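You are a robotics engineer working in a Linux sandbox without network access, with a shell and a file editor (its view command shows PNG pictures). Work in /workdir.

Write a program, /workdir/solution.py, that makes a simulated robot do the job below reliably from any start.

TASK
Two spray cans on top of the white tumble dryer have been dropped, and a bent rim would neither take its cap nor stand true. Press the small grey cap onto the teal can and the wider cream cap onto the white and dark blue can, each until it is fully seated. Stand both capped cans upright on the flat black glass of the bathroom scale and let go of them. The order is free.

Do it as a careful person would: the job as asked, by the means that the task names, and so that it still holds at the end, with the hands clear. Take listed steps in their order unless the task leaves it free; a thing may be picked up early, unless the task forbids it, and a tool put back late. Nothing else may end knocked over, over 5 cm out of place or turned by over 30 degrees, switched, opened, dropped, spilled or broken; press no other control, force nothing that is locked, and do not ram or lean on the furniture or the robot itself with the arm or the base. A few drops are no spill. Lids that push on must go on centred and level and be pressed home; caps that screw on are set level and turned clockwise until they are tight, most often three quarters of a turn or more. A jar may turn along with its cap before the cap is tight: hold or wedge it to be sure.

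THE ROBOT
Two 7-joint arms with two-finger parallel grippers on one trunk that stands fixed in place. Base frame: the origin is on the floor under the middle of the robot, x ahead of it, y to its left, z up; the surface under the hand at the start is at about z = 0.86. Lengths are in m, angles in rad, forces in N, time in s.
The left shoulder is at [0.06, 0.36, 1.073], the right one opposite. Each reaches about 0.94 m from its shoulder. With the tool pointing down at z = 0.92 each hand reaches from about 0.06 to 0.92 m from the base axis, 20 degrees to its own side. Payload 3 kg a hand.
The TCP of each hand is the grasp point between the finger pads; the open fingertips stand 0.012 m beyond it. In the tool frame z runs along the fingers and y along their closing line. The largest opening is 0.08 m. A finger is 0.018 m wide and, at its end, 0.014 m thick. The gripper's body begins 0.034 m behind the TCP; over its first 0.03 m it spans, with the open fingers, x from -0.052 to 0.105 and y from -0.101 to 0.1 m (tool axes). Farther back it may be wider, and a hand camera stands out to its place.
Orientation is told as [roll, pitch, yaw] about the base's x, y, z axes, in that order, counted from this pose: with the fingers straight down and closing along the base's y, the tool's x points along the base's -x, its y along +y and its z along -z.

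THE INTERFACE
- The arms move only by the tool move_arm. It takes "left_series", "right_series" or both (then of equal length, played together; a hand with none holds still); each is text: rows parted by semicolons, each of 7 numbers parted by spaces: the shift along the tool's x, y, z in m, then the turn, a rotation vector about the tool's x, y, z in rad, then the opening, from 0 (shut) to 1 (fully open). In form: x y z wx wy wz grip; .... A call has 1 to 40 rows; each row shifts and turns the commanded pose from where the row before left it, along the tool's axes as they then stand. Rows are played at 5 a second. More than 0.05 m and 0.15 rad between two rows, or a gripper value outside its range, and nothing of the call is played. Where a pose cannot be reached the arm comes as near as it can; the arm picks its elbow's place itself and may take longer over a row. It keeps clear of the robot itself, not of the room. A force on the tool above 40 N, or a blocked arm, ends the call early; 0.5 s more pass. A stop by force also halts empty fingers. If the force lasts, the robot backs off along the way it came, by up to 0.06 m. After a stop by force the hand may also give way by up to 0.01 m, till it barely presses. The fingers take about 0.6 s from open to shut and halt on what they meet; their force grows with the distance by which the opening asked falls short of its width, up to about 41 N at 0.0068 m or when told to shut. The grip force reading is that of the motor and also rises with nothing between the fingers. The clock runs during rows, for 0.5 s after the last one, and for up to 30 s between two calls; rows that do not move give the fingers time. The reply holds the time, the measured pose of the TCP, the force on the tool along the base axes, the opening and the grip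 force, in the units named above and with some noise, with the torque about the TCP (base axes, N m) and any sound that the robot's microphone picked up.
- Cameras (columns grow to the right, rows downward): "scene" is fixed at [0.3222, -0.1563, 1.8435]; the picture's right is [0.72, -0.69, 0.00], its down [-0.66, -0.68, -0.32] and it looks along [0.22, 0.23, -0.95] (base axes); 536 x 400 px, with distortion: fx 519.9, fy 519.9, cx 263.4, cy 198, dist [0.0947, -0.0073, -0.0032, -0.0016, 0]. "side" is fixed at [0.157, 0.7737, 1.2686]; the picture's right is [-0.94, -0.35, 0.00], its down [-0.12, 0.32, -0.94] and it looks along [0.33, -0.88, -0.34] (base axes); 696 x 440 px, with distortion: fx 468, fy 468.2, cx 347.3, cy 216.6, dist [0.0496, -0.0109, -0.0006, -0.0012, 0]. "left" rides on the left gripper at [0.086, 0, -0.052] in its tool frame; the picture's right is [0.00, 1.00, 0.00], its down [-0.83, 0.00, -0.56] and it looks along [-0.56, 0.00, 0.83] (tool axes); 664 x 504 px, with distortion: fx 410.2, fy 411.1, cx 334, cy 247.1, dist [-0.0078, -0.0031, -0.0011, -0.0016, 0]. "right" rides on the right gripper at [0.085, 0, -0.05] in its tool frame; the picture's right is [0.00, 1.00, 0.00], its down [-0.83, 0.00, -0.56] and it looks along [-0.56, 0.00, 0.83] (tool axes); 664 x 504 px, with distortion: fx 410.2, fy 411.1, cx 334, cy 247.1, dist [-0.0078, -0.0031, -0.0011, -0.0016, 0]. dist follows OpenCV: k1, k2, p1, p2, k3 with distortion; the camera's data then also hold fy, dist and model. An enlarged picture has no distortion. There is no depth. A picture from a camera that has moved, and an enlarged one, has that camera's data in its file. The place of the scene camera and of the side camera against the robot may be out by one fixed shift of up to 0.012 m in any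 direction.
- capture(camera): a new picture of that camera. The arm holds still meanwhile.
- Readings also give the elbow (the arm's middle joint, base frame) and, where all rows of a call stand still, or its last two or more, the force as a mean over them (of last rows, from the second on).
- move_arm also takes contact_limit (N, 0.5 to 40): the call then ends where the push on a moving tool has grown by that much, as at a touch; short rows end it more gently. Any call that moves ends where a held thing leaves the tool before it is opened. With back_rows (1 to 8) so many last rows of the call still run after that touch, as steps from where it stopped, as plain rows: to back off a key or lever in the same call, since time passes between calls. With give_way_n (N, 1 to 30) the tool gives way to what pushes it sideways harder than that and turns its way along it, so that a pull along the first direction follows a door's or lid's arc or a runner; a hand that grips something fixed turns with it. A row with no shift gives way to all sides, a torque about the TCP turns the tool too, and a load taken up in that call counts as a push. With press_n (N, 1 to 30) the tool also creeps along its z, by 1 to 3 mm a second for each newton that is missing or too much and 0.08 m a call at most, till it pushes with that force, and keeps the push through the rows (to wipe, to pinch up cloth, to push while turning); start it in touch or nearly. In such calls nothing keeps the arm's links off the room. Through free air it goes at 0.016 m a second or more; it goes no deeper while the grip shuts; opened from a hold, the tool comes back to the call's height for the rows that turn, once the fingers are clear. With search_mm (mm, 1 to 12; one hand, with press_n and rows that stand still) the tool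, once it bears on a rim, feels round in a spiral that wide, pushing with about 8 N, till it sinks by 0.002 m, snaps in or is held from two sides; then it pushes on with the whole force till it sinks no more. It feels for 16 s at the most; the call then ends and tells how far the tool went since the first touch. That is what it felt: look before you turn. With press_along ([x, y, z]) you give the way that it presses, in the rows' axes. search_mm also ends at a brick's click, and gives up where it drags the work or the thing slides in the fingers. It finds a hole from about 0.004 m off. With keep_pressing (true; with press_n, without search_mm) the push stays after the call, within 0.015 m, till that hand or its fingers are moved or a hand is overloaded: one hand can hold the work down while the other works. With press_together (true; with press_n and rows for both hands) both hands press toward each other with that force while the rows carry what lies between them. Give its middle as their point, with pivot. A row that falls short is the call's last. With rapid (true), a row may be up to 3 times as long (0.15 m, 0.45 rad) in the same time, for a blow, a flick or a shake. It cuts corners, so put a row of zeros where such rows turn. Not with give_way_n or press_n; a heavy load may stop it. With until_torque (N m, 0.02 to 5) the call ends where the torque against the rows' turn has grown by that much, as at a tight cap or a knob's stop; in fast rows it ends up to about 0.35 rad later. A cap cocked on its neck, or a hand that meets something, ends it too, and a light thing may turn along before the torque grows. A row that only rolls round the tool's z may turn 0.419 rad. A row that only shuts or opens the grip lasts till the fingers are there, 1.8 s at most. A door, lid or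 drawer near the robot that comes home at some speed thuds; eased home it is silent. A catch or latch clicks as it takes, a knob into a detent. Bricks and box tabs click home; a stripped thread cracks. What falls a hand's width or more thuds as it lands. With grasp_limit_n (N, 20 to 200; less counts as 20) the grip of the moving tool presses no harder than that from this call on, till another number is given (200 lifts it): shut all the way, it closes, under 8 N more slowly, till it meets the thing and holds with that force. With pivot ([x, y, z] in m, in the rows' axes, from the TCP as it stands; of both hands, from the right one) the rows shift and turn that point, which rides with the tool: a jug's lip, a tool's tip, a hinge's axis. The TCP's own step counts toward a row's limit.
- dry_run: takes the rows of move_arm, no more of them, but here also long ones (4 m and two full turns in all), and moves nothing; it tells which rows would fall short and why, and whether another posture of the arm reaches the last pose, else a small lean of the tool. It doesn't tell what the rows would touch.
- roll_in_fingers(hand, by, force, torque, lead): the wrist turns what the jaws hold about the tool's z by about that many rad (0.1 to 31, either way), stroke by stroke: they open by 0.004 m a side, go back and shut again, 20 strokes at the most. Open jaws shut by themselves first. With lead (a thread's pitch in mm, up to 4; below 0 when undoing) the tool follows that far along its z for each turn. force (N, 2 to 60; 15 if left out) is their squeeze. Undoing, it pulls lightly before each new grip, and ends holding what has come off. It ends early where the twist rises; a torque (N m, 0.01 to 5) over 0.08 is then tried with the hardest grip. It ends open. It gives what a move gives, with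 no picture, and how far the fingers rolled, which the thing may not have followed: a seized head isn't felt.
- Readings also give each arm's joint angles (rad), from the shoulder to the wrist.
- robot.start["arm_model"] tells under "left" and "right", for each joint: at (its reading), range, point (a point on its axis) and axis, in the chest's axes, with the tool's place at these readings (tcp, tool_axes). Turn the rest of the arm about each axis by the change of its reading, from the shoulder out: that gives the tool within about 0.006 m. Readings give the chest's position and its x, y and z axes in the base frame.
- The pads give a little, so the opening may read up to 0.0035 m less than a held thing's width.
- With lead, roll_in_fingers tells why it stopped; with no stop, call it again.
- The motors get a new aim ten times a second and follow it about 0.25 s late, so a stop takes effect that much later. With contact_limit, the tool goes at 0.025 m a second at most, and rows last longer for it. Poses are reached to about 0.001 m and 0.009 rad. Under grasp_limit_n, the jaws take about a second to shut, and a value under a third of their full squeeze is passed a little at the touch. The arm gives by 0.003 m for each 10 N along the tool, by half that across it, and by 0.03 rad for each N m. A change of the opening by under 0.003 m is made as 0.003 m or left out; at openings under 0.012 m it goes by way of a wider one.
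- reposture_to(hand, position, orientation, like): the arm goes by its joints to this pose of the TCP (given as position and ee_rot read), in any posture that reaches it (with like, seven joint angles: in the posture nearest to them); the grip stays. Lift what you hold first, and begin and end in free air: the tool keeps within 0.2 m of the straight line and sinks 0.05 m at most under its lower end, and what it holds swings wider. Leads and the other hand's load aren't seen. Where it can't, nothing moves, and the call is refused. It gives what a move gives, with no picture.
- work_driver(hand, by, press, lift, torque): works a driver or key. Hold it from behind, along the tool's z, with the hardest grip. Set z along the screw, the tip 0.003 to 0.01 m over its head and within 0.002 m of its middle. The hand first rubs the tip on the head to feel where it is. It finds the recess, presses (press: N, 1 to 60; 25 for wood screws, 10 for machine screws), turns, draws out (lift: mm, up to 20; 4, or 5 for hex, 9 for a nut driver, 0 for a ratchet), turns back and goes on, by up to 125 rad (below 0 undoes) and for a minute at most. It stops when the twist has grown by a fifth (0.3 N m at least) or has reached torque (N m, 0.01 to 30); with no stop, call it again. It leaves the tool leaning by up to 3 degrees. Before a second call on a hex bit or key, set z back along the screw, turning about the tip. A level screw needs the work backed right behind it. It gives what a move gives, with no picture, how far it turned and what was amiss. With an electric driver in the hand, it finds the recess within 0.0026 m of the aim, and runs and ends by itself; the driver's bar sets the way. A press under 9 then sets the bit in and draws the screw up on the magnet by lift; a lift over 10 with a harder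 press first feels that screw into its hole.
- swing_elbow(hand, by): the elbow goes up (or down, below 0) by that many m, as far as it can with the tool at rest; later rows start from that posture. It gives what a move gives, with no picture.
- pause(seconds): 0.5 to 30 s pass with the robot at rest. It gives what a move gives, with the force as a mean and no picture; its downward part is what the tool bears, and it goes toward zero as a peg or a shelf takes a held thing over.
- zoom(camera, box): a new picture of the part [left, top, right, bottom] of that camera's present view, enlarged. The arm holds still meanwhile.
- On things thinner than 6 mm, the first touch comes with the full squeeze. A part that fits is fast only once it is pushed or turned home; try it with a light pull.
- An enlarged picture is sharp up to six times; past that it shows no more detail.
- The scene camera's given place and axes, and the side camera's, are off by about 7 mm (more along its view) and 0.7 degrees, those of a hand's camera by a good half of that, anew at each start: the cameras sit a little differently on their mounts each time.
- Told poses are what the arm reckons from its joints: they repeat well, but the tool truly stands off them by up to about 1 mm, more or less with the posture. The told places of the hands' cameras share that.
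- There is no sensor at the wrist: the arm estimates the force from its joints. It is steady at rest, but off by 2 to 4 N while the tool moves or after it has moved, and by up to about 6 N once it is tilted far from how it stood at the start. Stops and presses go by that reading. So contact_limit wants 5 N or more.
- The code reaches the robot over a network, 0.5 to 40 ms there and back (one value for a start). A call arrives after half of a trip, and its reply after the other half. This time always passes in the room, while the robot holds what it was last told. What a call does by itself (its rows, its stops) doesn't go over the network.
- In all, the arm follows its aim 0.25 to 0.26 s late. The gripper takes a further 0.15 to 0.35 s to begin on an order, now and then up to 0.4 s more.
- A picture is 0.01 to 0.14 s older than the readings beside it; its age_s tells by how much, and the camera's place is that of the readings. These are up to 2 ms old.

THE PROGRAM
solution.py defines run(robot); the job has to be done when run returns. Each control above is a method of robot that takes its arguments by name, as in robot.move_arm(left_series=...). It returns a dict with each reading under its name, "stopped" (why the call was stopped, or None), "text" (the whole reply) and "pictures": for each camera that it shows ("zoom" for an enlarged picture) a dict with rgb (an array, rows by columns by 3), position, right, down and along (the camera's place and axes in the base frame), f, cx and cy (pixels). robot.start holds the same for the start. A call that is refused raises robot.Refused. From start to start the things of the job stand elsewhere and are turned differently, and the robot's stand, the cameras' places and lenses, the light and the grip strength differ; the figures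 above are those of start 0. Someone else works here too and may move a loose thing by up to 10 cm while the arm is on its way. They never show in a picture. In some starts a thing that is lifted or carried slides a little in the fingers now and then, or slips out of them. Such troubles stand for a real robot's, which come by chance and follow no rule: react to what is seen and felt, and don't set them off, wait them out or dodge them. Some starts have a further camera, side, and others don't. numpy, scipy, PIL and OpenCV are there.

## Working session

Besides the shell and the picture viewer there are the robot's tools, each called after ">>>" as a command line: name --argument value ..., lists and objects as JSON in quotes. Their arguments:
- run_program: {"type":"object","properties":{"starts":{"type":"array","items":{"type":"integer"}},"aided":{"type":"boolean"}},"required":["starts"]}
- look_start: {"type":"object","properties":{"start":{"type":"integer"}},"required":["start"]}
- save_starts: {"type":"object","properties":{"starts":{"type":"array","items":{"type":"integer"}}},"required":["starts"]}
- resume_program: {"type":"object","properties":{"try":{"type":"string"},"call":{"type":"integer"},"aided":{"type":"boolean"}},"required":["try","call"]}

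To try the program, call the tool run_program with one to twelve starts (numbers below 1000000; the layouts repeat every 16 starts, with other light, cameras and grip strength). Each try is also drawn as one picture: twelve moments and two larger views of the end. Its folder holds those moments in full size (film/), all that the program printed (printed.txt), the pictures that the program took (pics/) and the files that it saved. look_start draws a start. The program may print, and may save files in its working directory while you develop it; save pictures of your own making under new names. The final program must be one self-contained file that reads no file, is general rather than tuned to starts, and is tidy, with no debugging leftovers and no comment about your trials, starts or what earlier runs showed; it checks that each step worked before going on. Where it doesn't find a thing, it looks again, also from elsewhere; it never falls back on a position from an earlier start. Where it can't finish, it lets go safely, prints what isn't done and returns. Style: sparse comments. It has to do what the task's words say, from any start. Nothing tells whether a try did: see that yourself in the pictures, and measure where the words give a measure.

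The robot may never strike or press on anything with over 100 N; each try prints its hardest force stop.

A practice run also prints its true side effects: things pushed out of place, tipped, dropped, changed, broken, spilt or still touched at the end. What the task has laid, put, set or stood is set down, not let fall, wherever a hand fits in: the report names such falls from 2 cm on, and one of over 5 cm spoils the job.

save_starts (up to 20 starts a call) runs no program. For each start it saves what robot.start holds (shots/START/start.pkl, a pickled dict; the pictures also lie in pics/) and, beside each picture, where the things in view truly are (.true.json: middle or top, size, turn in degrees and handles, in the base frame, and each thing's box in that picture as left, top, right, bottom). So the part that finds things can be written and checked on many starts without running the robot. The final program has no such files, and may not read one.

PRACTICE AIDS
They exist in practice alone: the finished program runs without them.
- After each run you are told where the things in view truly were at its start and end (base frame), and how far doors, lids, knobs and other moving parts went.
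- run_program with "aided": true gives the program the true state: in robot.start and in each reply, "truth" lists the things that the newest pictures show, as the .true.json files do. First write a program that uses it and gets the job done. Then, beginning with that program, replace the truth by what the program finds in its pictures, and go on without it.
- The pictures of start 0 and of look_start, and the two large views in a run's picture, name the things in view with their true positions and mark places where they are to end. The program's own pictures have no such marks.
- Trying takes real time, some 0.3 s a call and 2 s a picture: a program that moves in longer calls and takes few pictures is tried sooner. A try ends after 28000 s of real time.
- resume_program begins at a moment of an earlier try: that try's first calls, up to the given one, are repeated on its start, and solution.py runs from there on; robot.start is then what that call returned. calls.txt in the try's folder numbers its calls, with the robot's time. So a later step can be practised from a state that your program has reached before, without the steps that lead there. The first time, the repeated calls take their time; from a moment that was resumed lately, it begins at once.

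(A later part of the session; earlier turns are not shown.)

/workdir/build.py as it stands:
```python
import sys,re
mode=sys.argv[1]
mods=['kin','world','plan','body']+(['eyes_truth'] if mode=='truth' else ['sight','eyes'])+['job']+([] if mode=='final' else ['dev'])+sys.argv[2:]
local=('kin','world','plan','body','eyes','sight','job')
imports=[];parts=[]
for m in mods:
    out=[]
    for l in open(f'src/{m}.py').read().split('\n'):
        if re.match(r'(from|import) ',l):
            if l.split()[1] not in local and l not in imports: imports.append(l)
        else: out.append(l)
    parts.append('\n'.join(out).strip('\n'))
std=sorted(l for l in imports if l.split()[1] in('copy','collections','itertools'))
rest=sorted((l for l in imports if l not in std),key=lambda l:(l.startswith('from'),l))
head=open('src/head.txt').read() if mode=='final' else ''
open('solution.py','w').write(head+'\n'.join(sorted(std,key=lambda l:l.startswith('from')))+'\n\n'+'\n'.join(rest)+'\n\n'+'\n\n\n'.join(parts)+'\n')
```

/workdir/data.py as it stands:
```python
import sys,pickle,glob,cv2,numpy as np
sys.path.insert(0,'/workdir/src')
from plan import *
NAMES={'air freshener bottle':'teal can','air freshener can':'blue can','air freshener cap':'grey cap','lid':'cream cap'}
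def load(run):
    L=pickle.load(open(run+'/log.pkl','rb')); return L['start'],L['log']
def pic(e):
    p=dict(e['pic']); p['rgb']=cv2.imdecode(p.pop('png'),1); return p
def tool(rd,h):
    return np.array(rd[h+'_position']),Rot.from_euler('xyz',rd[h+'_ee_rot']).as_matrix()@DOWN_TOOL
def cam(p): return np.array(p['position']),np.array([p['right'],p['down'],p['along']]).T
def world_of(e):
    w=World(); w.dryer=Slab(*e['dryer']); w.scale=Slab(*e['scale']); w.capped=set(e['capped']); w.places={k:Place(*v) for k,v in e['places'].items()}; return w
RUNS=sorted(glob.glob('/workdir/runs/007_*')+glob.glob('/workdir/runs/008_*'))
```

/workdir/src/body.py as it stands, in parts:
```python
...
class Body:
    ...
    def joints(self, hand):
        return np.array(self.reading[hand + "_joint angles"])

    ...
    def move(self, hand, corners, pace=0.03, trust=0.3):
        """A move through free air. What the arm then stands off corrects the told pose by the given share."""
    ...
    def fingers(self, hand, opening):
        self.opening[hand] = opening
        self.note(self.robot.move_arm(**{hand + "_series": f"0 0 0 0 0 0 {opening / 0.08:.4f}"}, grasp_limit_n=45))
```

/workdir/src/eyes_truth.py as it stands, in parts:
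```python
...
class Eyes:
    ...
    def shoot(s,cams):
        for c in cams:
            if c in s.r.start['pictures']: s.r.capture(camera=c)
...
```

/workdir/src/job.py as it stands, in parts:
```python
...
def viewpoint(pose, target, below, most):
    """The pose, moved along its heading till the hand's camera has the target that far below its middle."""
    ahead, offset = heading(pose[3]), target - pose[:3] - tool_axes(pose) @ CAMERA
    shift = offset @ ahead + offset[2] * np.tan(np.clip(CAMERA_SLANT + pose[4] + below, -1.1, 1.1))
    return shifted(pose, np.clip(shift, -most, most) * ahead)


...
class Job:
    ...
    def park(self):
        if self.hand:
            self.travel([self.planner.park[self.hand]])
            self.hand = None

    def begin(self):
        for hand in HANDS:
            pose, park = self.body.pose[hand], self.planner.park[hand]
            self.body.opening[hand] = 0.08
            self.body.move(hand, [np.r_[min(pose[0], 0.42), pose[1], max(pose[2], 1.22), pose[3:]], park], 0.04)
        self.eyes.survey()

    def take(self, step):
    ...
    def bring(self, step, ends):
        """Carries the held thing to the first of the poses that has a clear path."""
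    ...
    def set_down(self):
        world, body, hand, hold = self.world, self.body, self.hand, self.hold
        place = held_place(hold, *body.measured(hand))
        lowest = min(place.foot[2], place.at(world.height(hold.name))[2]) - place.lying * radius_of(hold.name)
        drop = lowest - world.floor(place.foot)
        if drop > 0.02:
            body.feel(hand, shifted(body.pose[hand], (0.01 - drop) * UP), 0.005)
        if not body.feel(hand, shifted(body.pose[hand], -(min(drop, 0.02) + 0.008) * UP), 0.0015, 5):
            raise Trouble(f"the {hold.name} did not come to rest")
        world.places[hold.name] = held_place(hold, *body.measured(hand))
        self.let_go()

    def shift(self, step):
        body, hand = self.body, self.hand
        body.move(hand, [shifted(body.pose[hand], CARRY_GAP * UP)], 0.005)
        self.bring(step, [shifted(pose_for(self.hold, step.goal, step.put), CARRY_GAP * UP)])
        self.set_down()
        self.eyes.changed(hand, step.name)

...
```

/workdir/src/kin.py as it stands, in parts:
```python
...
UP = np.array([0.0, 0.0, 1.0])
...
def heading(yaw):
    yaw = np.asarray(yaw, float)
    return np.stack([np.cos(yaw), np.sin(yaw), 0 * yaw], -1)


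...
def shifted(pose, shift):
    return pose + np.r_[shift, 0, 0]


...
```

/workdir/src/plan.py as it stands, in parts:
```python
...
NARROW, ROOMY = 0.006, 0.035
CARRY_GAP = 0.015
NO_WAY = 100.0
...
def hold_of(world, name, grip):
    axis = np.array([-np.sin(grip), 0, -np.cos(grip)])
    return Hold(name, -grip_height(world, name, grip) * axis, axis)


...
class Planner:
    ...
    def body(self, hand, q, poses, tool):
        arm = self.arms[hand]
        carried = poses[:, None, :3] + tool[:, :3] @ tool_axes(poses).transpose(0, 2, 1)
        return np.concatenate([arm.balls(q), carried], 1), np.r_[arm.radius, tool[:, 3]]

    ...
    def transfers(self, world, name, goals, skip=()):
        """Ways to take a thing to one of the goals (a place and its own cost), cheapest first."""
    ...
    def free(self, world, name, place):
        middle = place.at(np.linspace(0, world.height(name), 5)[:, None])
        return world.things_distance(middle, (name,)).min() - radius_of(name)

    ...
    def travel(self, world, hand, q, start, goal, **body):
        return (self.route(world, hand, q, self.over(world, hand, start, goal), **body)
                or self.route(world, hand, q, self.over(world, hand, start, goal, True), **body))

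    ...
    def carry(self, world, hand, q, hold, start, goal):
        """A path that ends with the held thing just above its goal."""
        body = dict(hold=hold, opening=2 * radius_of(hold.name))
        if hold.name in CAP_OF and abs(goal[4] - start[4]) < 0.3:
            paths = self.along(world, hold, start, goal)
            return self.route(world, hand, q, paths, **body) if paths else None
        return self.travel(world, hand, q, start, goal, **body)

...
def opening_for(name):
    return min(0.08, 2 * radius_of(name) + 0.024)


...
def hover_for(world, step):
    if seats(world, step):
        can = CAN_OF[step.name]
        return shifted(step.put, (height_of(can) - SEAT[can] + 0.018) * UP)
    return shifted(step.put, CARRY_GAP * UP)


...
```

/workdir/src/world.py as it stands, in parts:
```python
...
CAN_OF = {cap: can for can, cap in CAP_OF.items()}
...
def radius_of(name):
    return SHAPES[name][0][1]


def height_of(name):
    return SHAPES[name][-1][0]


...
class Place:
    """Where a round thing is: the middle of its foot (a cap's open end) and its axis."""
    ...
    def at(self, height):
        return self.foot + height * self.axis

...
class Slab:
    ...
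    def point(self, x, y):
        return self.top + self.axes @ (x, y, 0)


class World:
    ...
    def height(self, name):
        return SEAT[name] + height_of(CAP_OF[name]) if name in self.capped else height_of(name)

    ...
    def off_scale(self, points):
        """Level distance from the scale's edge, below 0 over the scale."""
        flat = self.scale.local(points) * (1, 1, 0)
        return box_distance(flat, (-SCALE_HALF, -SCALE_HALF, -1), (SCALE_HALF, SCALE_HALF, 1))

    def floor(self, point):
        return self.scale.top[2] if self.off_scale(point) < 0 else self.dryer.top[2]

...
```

View /workdir/m.png

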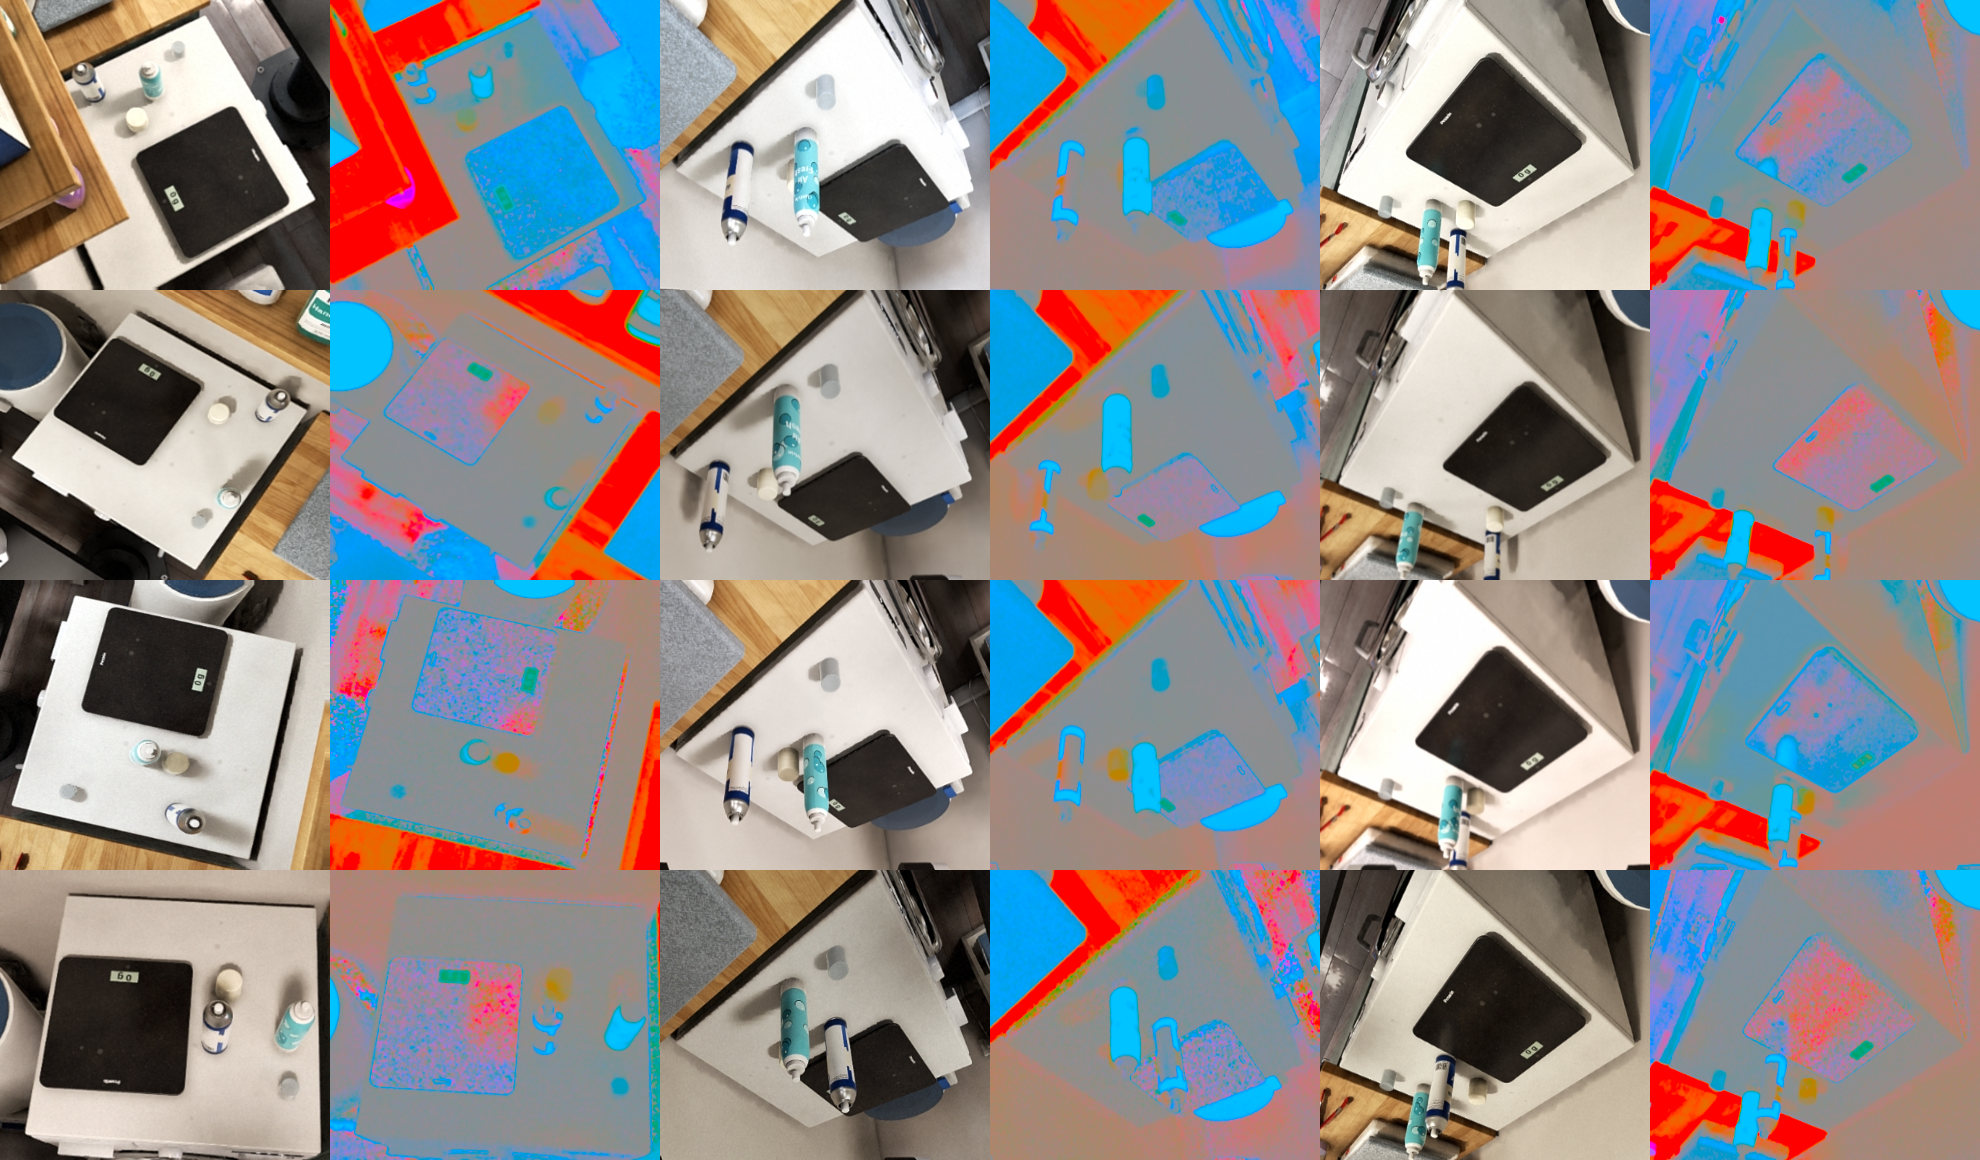

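```bash
cd /workdir && python3 - <<'E'
from data import *
st,log=load('runs/008_start106')
for k in ('air freshener can','lid'): print(log[-1]['truth'][k])
E
cat > src/h_fall.py <<'E'
def _harness(job,spy):
    rng=np.random.default_rng(int(abs(spy.start['pictures']['scene']['position'][0])*1e4))
    INV={v:k for k,v in NAMES.items()}
    def sync(n,axis):
        t=spy.truth[INV[n]]; w=job.world
        if t['tilt']<20: axis=UP
        elif t['tilt']>160: axis=-UP
        elif axis is None or abs(axis[2])>.5: axis=None
        print(n,t['centre'],t['yaw'],t['tilt'],None if axis is None else np.round(axis,2),file=spy.f)
        w.places[n]=Place(np.array(t['centre'])-(UP if axis is None else axis)*height_of(n)/2,UP if axis is None else axis)
        return axis is not None
    def looks(n,known):
        w=job.world; c=w.places[n].at(height_of(n)/2); spy.tag=('fallen ' if known else 'dropped ')+n
        if c[2]<.8: return
        for k in range(2):
            for _ in range(10):
                hand=job.hand; yaw=np.arctan2(*(c-job.planner.arms[hand].shoulder)[1::-1])+rng.uniform(-1.2,1.2); lean=rng.choice([-.5,-.25,0,.2])
                pose=viewpoint(np.r_[c+UP*[.2,.07][k],yaw,lean],c,-0.1,0.15)
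                try: job.travel([pose]); break
                except Trouble: pass
            else: continue
            spy.capture(camera=hand); sync(n,w.places[n].axis if known else None)
        job.park(); spy.tag='survey '+spy.tag; job.eyes.shoot(['scene','right','left','side'])
    def do(steps):
        for st in steps[:25]:
            if job.hand not in (None,st.hand): job.park()
            job.hand=st.hand; j=job.body.joints(st.hand)
            there=job.planner.travel(job.world,st.hand,j,job.body.pose[st.hand],st.pick,opening=opening_for(st.name),skip=(st.name,))
            if there and job.planner.carry(job.world,st.hand,there[1],hold_of(job.world,st.name,st.grip),st.pick,hover_for(job.world,st)):
                print('STEP',st.name,st.hand,round(np.degrees(st.grip)),st.pick.round(2),st.put.round(2),file=spy.f); job.take(st); return st
    def spots(n):
        w=job.world; out=[]
        for _ in range(200):
            f=w.dryer.point(rng.uniform(-.2,.12),rng.uniform(-.22,.22)); f[2]=w.floor(f)
            if abs(w.off_scale(f))>.05 and job.planner.free(w,n,Place(f))>.06: out.append(f)
        return out[:5]
    def work():
        job.begin(); w=job.world; job.eyes.changed=lambda *a:False
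        for n in CAN_OF:
            try:
                mode=rng.choice(['lie','lie','drop'])
                if mode=='drop':
                    st=do(job.planner.transfers(w,n,[(Place(f+.17*UP),0) for f in spots(n)]))
                    if not st: continue
                    job.bring(st,[st.put]); job.body.fingers(job.hand,.08); job.hold=None; spy.pause(seconds=2); spy.tag='x'
                    spy.capture(camera=job.hand); spy.capture(camera='scene'); looks(n,sync(n,None)); continue
                for turn_over in (False,True):
                    if turn_over: goals=[(Place(f+height_of(n)*UP,-UP),0) for f in spots(n)]
                    else: goals=[(Place(f+radius_of(n)*UP-heading(a)*height_of(n)/2,heading(a)),0) for f in spots(n) for a in rng.uniform(0,6.28,2)]
                    st=do(job.planner.transfers(w,n,goals))
                    if not st: print('no way',n,turn_over); break
                    job.shift(st); spy.tag='x'; spy.pause(seconds=1); spy.capture(camera=job.hand); looks(n,sync(n,w.places[n].axis))
                    if rng.random()<.4: break
            except Trouble as t:
                print('trouble',n,t); job.body.fingers(job.hand,.08); job.hold=None; job.body.move(job.hand,[shifted(job.body.pose[job.hand],.08*UP)]); job.park(); return
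        job.park()
    job.work=work
E
python3 - <<'E'
p='/workdir/src/job.py'; s=open(p).read()
s=s.replace("""        lowest = min(place.foot[2], place.at(world.height(hold.name))[2]) - place.lying * radius_of(hold.name)
""","""        lowest = min(place.foot[2], place.at(world.height(hold.name))[2]) - place.lying * radius_of(hold.name)
""")
open(p,'w').write(s)
p='/workdir/src/plan.py'; s=open(p).read()
s=s.replace('CARRY_GAP = 0.015','CARRY_GAP = 0.019')
open(p,'w').write(s)
E
python3 build.py truth h_fall
```

```text
{'name': 'air freshener can', 'centre': [0.594, 0.214, 0.902], 'size': [0.057, 0.057, 0.195], 'yaw': 13.0, 'tilt': 90, 'foot_top_z': [0.869, 0.935]}
{'name': 'lid', 'centre': [0.572, 0.304, 0.903], 'size': [0.057, 0.057, 0.052], 'yaw': 14.0, 'tilt': 90, 'foot_top_z': [0.865, 0.941]}
```

>>> run_program --starts '[120,121,122,123]' --aided true

```text
start 120: the program ran to its end; ended at 140 s after 64 calls; force stops 0; side effects: none; picture: runs/012_start120/film.png
truly, at the start (base frame, m): air freshener bottle middle [0.42, 0.128, 0.94], turned 155.0 degrees; bathroom scale pan top [0.612, 0.282, 0.874], turned 90.0 degrees; air freshener can middle [0.598, -0.105, 0.947], turned 111.0 degrees; air freshener nozzle middle [0.42, 0.128, 1.041], slid to -0.0 (shut 0.0, open 0.004); bathroom scale middle [0.63, 0.282, 0.862], turned 90.0 degrees; air freshener cap middle [0.47, -0.12, 0.87], turned 90.0 degrees; lid middle [0.73, 0.052, 0.876], turned 90.0 degrees; ironing press lid middle [0.722, -0.6, 1.165], turned to 61.7 degrees (shut 0.0, open 62.0); tumble dryer water tank middle [0.418, 0.299, 0.768], slid to 0.0 (shut 0.0, open 0.2)
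truly, at the end (base frame, m): air freshener bottle middle [0.42, 0.128, 0.94], turned 155.0 degrees; bathroom scale pan top [0.612, 0.282, 0.874], turned 90.0 degrees; air freshener can middle [0.598, -0.105, 0.947], turned 111.0 degrees; laundry tongs middle [0.361, -0.424, 0.875], turned 90.0 degrees
truly, parts that move: air freshener nozzle slides from 0 (shut) to 4 (open) mm: -0 at the start, -0 to -0 on the way, -0 at the end; ironing press lid turns from 0 (shut) to 62 (open) degrees: 61.7 at the start, 61.7 to 61.7 on the way, 61.7 at the end; tumble dryer water tank slides from 0 (shut) to 200 (open) mm: 0 at the start, 0 to 0 on the way, 0 at the end; tumble dryer start button slides from 0 (shut) to 2 (open) mm: -0 at the start, -0 to -0 on the way, -0 at the end; tumble dryer power button slides from 0 (shut) to 2 (open) mm: -0 at the start, -0 to -0 on the way, -0 at the end; tumble dryer program dial turns from 0 (shut) to 315 (open) degrees: -0 at the start, -0 to -0 on the way, -0 at the end

start 121: the program ran to its end; ended at 88 s after 44 calls; force stops 0; side effects: polish aerosol/cap was dropped, not set down; air freshener/cap was dropped, not set down; picture: runs/012_start121/film.png
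truly, at the start (base frame, m): air freshener bottle middle [0.529, -0.118, 0.94], turned 63.0 degrees; bathroom scale pan top [0.524, 0.24, 0.874], turned 90.0 degrees; air freshener can middle [0.518, 0.034, 0.947], turned 110.0 degrees; air freshener nozzle middle [0.529, -0.118, 1.041], slid to -0.0 (shut 0.0, open 0.004); softener bottle middle [0.755, 0.221, 1.526], turned -98.0 degrees; softener bottle middle [0.757, 0.13, 1.526], turned -96.0 degrees; white vinegar bottle middle [0.761, 0.03, 1.526], turned -96.0 degrees; soap flakes jar middle [0.756, -0.281, 1.47], turned -85.0 degrees; wash booster bottle middle [0.762, -0.179, 1.516], turned -88.0 degrees; bathroom scale middle [0.542, 0.24, 0.862], turned 90.0 degrees; hand wash bottle middle [0.758, -0.072, 1.495], turned -82.0 degrees; air freshener cap middle [0.42, -0.12, 0.87], turned 90.0 degrees; citric acid jar middle [0.756, -0.401, 1.47], turned -93.0 degrees; lid middle [0.642, 0.01, 0.876], turned 90.0 degrees; softener flip cap middle [0.757, 0.13, 1.636], turned to -0.0 degrees (shut 0.0, open 150.0)
truly, at the end (base frame, m): air freshener bottle middle [0.529, -0.118, 0.94], turned 63.0 degrees; bathroom scale pan top [0.524, 0.24, 0.874], turned 90.0 degrees; air freshener can middle [0.518, 0.034, 0.947], turned 110.0 degrees; ironing press lid middle [0.672, -0.6, 1.165], turned to 61.7 degrees (shut 0.0, open 62.0); laundry tongs middle [0.311, -0.424, 0.875], turned 90.0 degrees; air freshener nozzle middle [0.529, -0.118, 1.041], slid to -0.0 (shut 0.0, open 0.004)
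truly, parts that move: air freshener nozzle slides from 0 (shut) to 4 (open) mm: -0 at the start, -0 to -0 on the way, -0 at the end; softener flip cap turns from 0 (shut) to 150 (open) degrees: -0 at the start, -0 to -0 on the way, -0 at the end; ironing press lid turns from 0 (shut) to 62 (open) degrees: 61.7 at the start, 61.7 to 61.7 on the way, 61.7 at the end; tumble dryer start button slides from 0 (shut) to 2 (open) mm: -0 at the start, -0 to -0 on the way, -0 at the end; tumble dryer power button slides from 0 (shut) to 2 (open) mm: -0 at the start, -0 to -0 on the way, -0 at the end; tumble dryer program dial turns from 0 (shut) to 315 (open) degrees: -0 at the start, -0 to -0 on the way, -0 at the end; tumble dryer water tank slides from 0 (shut) to 200 (open) mm: 0 at the start, 0 to 0 on the way, 0 at the end

start 122: the program ran to its end; ended at 85 s after 46 calls; force stops 0; side effects: none; picture: runs/012_start122/film.png
truly, at the start (base frame, m): air freshener bottle middle [0.456, 0.129, 0.94], turned 48.0 degrees; bathroom scale pan top [0.562, 0.334, 0.874], turned 90.0 degrees; air freshener can middle [0.799, -0.08, 0.947], turned 5.0 degrees; air freshener nozzle middle [0.456, 0.129, 1.041], slid to -0.0 (shut 0.0, open 0.004); bathroom scale middle [0.58, 0.334, 0.862], turned 90.0 degrees; air freshener cap middle [0.42, -0.07, 0.87], turned 90.0 degrees; soap flakes jar middle [0.755, -0.231, 1.47], turned -85.0 degrees; hand wash bottle middle [0.758, -0.022, 1.495], turned -82.0 degrees; wash booster bottle middle [0.762, -0.129, 1.516], turned -88.0 degrees; lid middle [0.68, 0.104, 0.876], turned 90.0 degrees; tumble dryer water tank middle [0.368, 0.349, 0.768], slid to 0.0 (shut 0.0, open 0.2); softener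 bottle middle [0.757, 0.18, 1.526], turned -96.0 degrees
truly, at the end (base frame, m): air freshener bottle middle [0.456, 0.129, 0.94], turned 48.0 degrees; bathroom scale pan top [0.562, 0.334, 0.874], turned 90.0 degrees; air freshener can middle [0.799, -0.08, 0.947], turned 5.0 degrees; ironing press lid middle [0.672, -0.55, 1.165], turned to 61.7 degrees (shut 0.0, open 62.0); laundry tongs middle [0.311, -0.374, 0.875], turned 90.0 degrees; linen napkin middle [0.596, -0.546, 0.971], its own corners [[0.711, -0.674, 0.971], [0.72, -0.441, 0.972], [0.498, -0.426, 0.971], [0.488, -0.661, 0.972]], 100% lying open
truly, parts that move: air freshener nozzle slides from 0 (shut) to 4 (open) mm: -0 at the start, -0 to -0 on the way, -0 at the end; tumble dryer water tank slides from 0 (shut) to 200 (open) mm: 0 at the start, 0 to 0 on the way, 0 at the end; ironing press lid turns from 0 (shut) to 62 (open) degrees: 61.7 at the start, 61.7 to 61.7 on the way, 61.7 at the end; tumble dryer start button slides from 0 (shut) to 2 (open) mm: -0 at the start, -0 to -0 on the way, -0 at the end; tumble dryer power button slides from 0 (shut) to 2 (open) mm: -0 at the start, -0 to -0 on the way, -0 at the end; tumble dryer program dial turns from 0 (shut) to 315 (open) degrees: -0 at the start, -0 to -0 on the way, -0 at the end
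no way grey cap True

start 123: the program ran to its end; ended at 36 s after 16 calls; force stops 0; side effects: none; picture: runs/012_start123/film.png
truly, at the start (base frame, m): air freshener bottle middle [0.604, -0.024, 0.94], turned -69.0 degrees; bathroom scale pan top [0.743, 0.29, 0.874], turned 90.0 degrees; air freshener can middle [0.708, -0.005, 0.947], turned 92.0 degrees; air freshener nozzle middle [0.604, -0.024, 1.041], slid to -0.0 (shut 0.0, open 0.004); air freshener cap middle [0.47, -0.07, 0.87], turned 90.0 degrees; laundry tongs middle [0.36, -0.374, 0.875], turned 90.0 degrees
truly, at the end (base frame, m): air freshener bottle middle [0.604, -0.024, 0.94], turned -69.0 degrees; bathroom scale pan top [0.743, 0.29, 0.874], turned 90.0 degrees; air freshener can middle [0.708, -0.005, 0.947], turned 92.0 degrees; laundry tongs middle [0.36, -0.374, 0.875], turned 90.0 degrees; ironing press lid middle [0.722, -0.55, 1.165], turned to 61.7 degrees (shut 0.0, open 62.0)
truly, parts that move: air freshener nozzle slides from 0 (shut) to 4 (open) mm: -0 at the start, -0 to -0 on the way, -0 at the end; ironing press lid turns from 0 (shut) to 62 (open) degrees: 61.7 at the start, 61.7 to 61.7 on the way, 61.7 at the end; tumble dryer start button slides from 0 (shut) to 2 (open) mm: -0 at the start, -0 to -0 on the way, -0 at the end; tumble dryer power button slides from 0 (shut) to 2 (open) mm: -0 at the start, -0 to -0 on the way, -0 at the end; tumble dryer program dial turns from 0 (shut) to 315 (open) degrees: -0 at the start, -0 to -0 on the way, -0 at the end; tumble dryer water tank slides from 0 (shut) to 200 (open) mm: 0 at the start, 0 to 0 on the way, 0 at the end
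trouble grey cap stopped in row 12 (right hand): the held thing left the tool; the commanded pose is now the measured one
```

```bash
cd /workdir && ls -la . src runs | head -120 && wc -l src/*.py && cat build.py
```

```text
.:
total 20036
drwxr-xr-x  7 agent agent    4096 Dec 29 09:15 .
drwxr-xr-x 22 root  root     4096 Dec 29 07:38 ..
-rw-r--r--  1 agent agent    1360 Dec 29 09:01 a.txt
-rw-r--r--  1 agent agent    1334 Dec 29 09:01 b.txt
-rw-r--r--  1 agent agent    2776 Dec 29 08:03 base.py
-rw-r--r--  1 agent agent     909 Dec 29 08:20 build.py
-rw-r--r--  1 agent agent    1141 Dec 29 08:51 cal0.py
-rw-r--r--  1 agent agent    2146 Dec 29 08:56 cal1.py
-rw-r--r--  1 agent agent    1409 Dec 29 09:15 col0.py
-rw-r--r--  1 agent agent     844 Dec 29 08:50 data.py
-rw-r--r--  1 agent agent    1118 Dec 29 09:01 ev1.py
-rw-r--r--  1 agent agent     817 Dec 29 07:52 grid.py
-rw-r--r--  1 agent agent    2605 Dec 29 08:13 lay.py
-rw-r--r--  1 agent agent 3559177 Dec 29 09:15 m.png
-rw-r--r--  1 agent agent 1272943 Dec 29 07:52 m2.png
-rw-r--r--  1 agent agent 3412259 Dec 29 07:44 m_left.png
-rw-r--r--  1 agent agent 4194403 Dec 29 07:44 m_right.png
-rw-r--r--  1 agent agent 4181776 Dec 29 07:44 m_scene.png
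-rw-r--r--  1 agent agent 3718594 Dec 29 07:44 m_side.png
-rw-r--r--  1 agent agent     709 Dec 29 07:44 mont.py
-rw-r--r--  1 agent agent    1472 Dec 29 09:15 ov.py
-rw-r--r--  1 agent agent    1665 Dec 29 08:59 ov2.py
-rw-r--r--  1 agent agent     464 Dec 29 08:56 pads.npy
drwxr-xr-x  2 agent agent    4096 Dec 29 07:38 pics
-rw-r--r--  1 agent agent    2370 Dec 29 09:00 prof.py
drwxr-xr-x 33 agent agent    4096 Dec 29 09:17 runs
drwxr-xr-x 38 agent agent    4096 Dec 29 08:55 shots
-rw-r--r--  1 agent agent     829 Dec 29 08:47 slides.py
-rw-r--r--  1 agent agent   51494 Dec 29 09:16 solution.py
drwxr-xr-x  2 agent agent    4096 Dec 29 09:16 src
drwxr-xr-x  3 agent agent    4096 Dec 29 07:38 start0
-rw-r--r--  1 agent agent    1640 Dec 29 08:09 t1.py
-rw-r--r--  1 agent agent    1347 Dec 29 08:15 t2.py
-rw-r--r--  1 agent agent     694 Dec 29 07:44 tab.py
-rw-r--r--  1 agent agent     264 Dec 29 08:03 tr.sh

runs:
total 132
drwxr-xr-x 33 agent agent 4096 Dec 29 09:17 .
drwxr-xr-x  7 agent agent 4096 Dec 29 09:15 ..
drwxr-xr-x  4 agent agent 4096 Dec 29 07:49 002_start0
drwxr-xr-x  4 agent agent 4096 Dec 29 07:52 003_start0
drwxr-xr-x  4 agent agent 4096 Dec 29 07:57 004_start0
drwxr-xr-x  4 agent agent 4096 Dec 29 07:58 004_start16
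drwxr-xr-x  4 agent agent 4096 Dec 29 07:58 004_start32
drwxr-xr-x  4 agent agent 4096 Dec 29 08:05 005_start16
drwxr-xr-x  4 agent agent 4096 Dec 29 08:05 005_start32
drwxr-xr-x  4 agent agent 4096 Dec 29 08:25 006_start12
drwxr-xr-x  4 agent agent 4096 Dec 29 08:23 006_start3
drwxr-xr-x  4 agent agent 4096 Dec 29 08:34 007_start100
drwxr-xr-x  4 agent agent 4096 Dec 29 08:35 007_start101
drwxr-xr-x  4 agent agent 4096 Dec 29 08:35 007_start102
drwxr-xr-x  4 agent agent 4096 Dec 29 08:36 007_start103
drwxr-xr-x  4 agent agent 4096 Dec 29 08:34 007_start96
drwxr-xr-x  4 agent agent 4096 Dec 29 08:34 007_start97
drwxr-xr-x  4 agent agent 4096 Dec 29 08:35 007_start98
drwxr-xr-x  4 agent agent 4096 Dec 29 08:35 007_start99
drwxr-xr-x  4 agent agent 4096 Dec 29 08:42 008_start104
drwxr-xr-x  4 agent agent 4096 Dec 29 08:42 008_start105
drwxr-xr-x  4 agent agent 4096 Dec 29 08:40 008_start106
drwxr-xr-x  4 agent agent 4096 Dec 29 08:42 008_start107
drwxr-xr-x  4 agent agent 4096 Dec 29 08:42 008_start108
drwxr-xr-x  4 agent agent 4096 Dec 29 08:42 008_start109
drwxr-xr-x  4 agent agent 4096 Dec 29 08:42 008_start110
drwxr-xr-x  4 agent agent 4096 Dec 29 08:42 008_start111
drwxr-xr-x  4 agent agent 4096 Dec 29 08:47 009_start106
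drwxr-xr-x  4 agent agent 4096 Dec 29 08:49 010_start104
drwxr-xr-x  4 agent agent 4096 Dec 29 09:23 012_start120
drwxr-xr-x  4 agent agent 4096 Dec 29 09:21 012_start121
drwxr-xr-x  4 agent agent 4096 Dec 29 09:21 012_start122
drwxr-xr-x  4 agent agent 4096 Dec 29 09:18 012_start123

src:
total 92
drwxr-xr-x 2 agent agent  4096 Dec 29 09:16 .
drwxr-xr-x 7 agent agent  4096 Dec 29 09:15 ..
-rw-r--r-- 1 agent agent  4777 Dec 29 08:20 body.py
-rw-r--r-- 1 agent agent  2638 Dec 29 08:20 dev.py
-rw-r--r-- 1 agent agent  2104 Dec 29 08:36 eyes_truth.py
-rw-r--r-- 1 agent agent  3601 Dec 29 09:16 h_fall.py
-rw-r--r-- 1 agent agent   915 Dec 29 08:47 h_zoom.py
-rw-r--r-- 1 agent agent  8922 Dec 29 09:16 job.py
-rw-r--r-- 1 agent agent  5559 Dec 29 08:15 kin.py
-rw-r--r-- 1 agent agent 18476 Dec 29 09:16 plan.py
-rw-r--r-- 1 agent agent 11172 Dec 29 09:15 sight.py
-rw-r--r-- 1 agent agent  5502 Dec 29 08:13 world.py
   97 src/body.py
   39 src/dev.py
   34 src/eyes_truth.py
   57 src/h_fall.py
   19 src/h_zoom.py
  196 src/job.py
  114 src/kin.py
  351 src/plan.py
  199 src/sight.py
  146 src/world.py
 1252 total
import sys,re
mode=sys.argv[1]
mods=['kin','world','plan','body']+(['eyes_truth'] if mode=='truth' else ['sight','eyes'])+['job']+([] if mode=='final' else ['dev'])+sys.argv[2:]
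local=('kin','world','plan','body','eyes','sight','job')
imports=[];parts=[]
for m in mods:
    out=[]
    for l in open(f'src/{m}.py').read().split('\n'):
        if re.match(r'(from|import) ',l):
            if l.split()[1] not in local and l not in imports: imports.append(l)
        else: out.append(l)
    parts.append('\n'.join(out).strip('\n'))
std=sorted(l for l in imports if l.split()[1] in('copy','collections','itertools'))
rest=sorted((l for l in imports if l not in std),key=lambda l:(l.startswith('from'),l))
head=open('src/head.txt').read() if mode=='final' else ''
open('solution.py','w').write(head+'\n'.join(sorted(std,key=lambda l:l.startswith('from')))+'\n\n'+'\n'.join(rest)+'\n\n'+'\n\n\n'.join(parts)+'\n')
```

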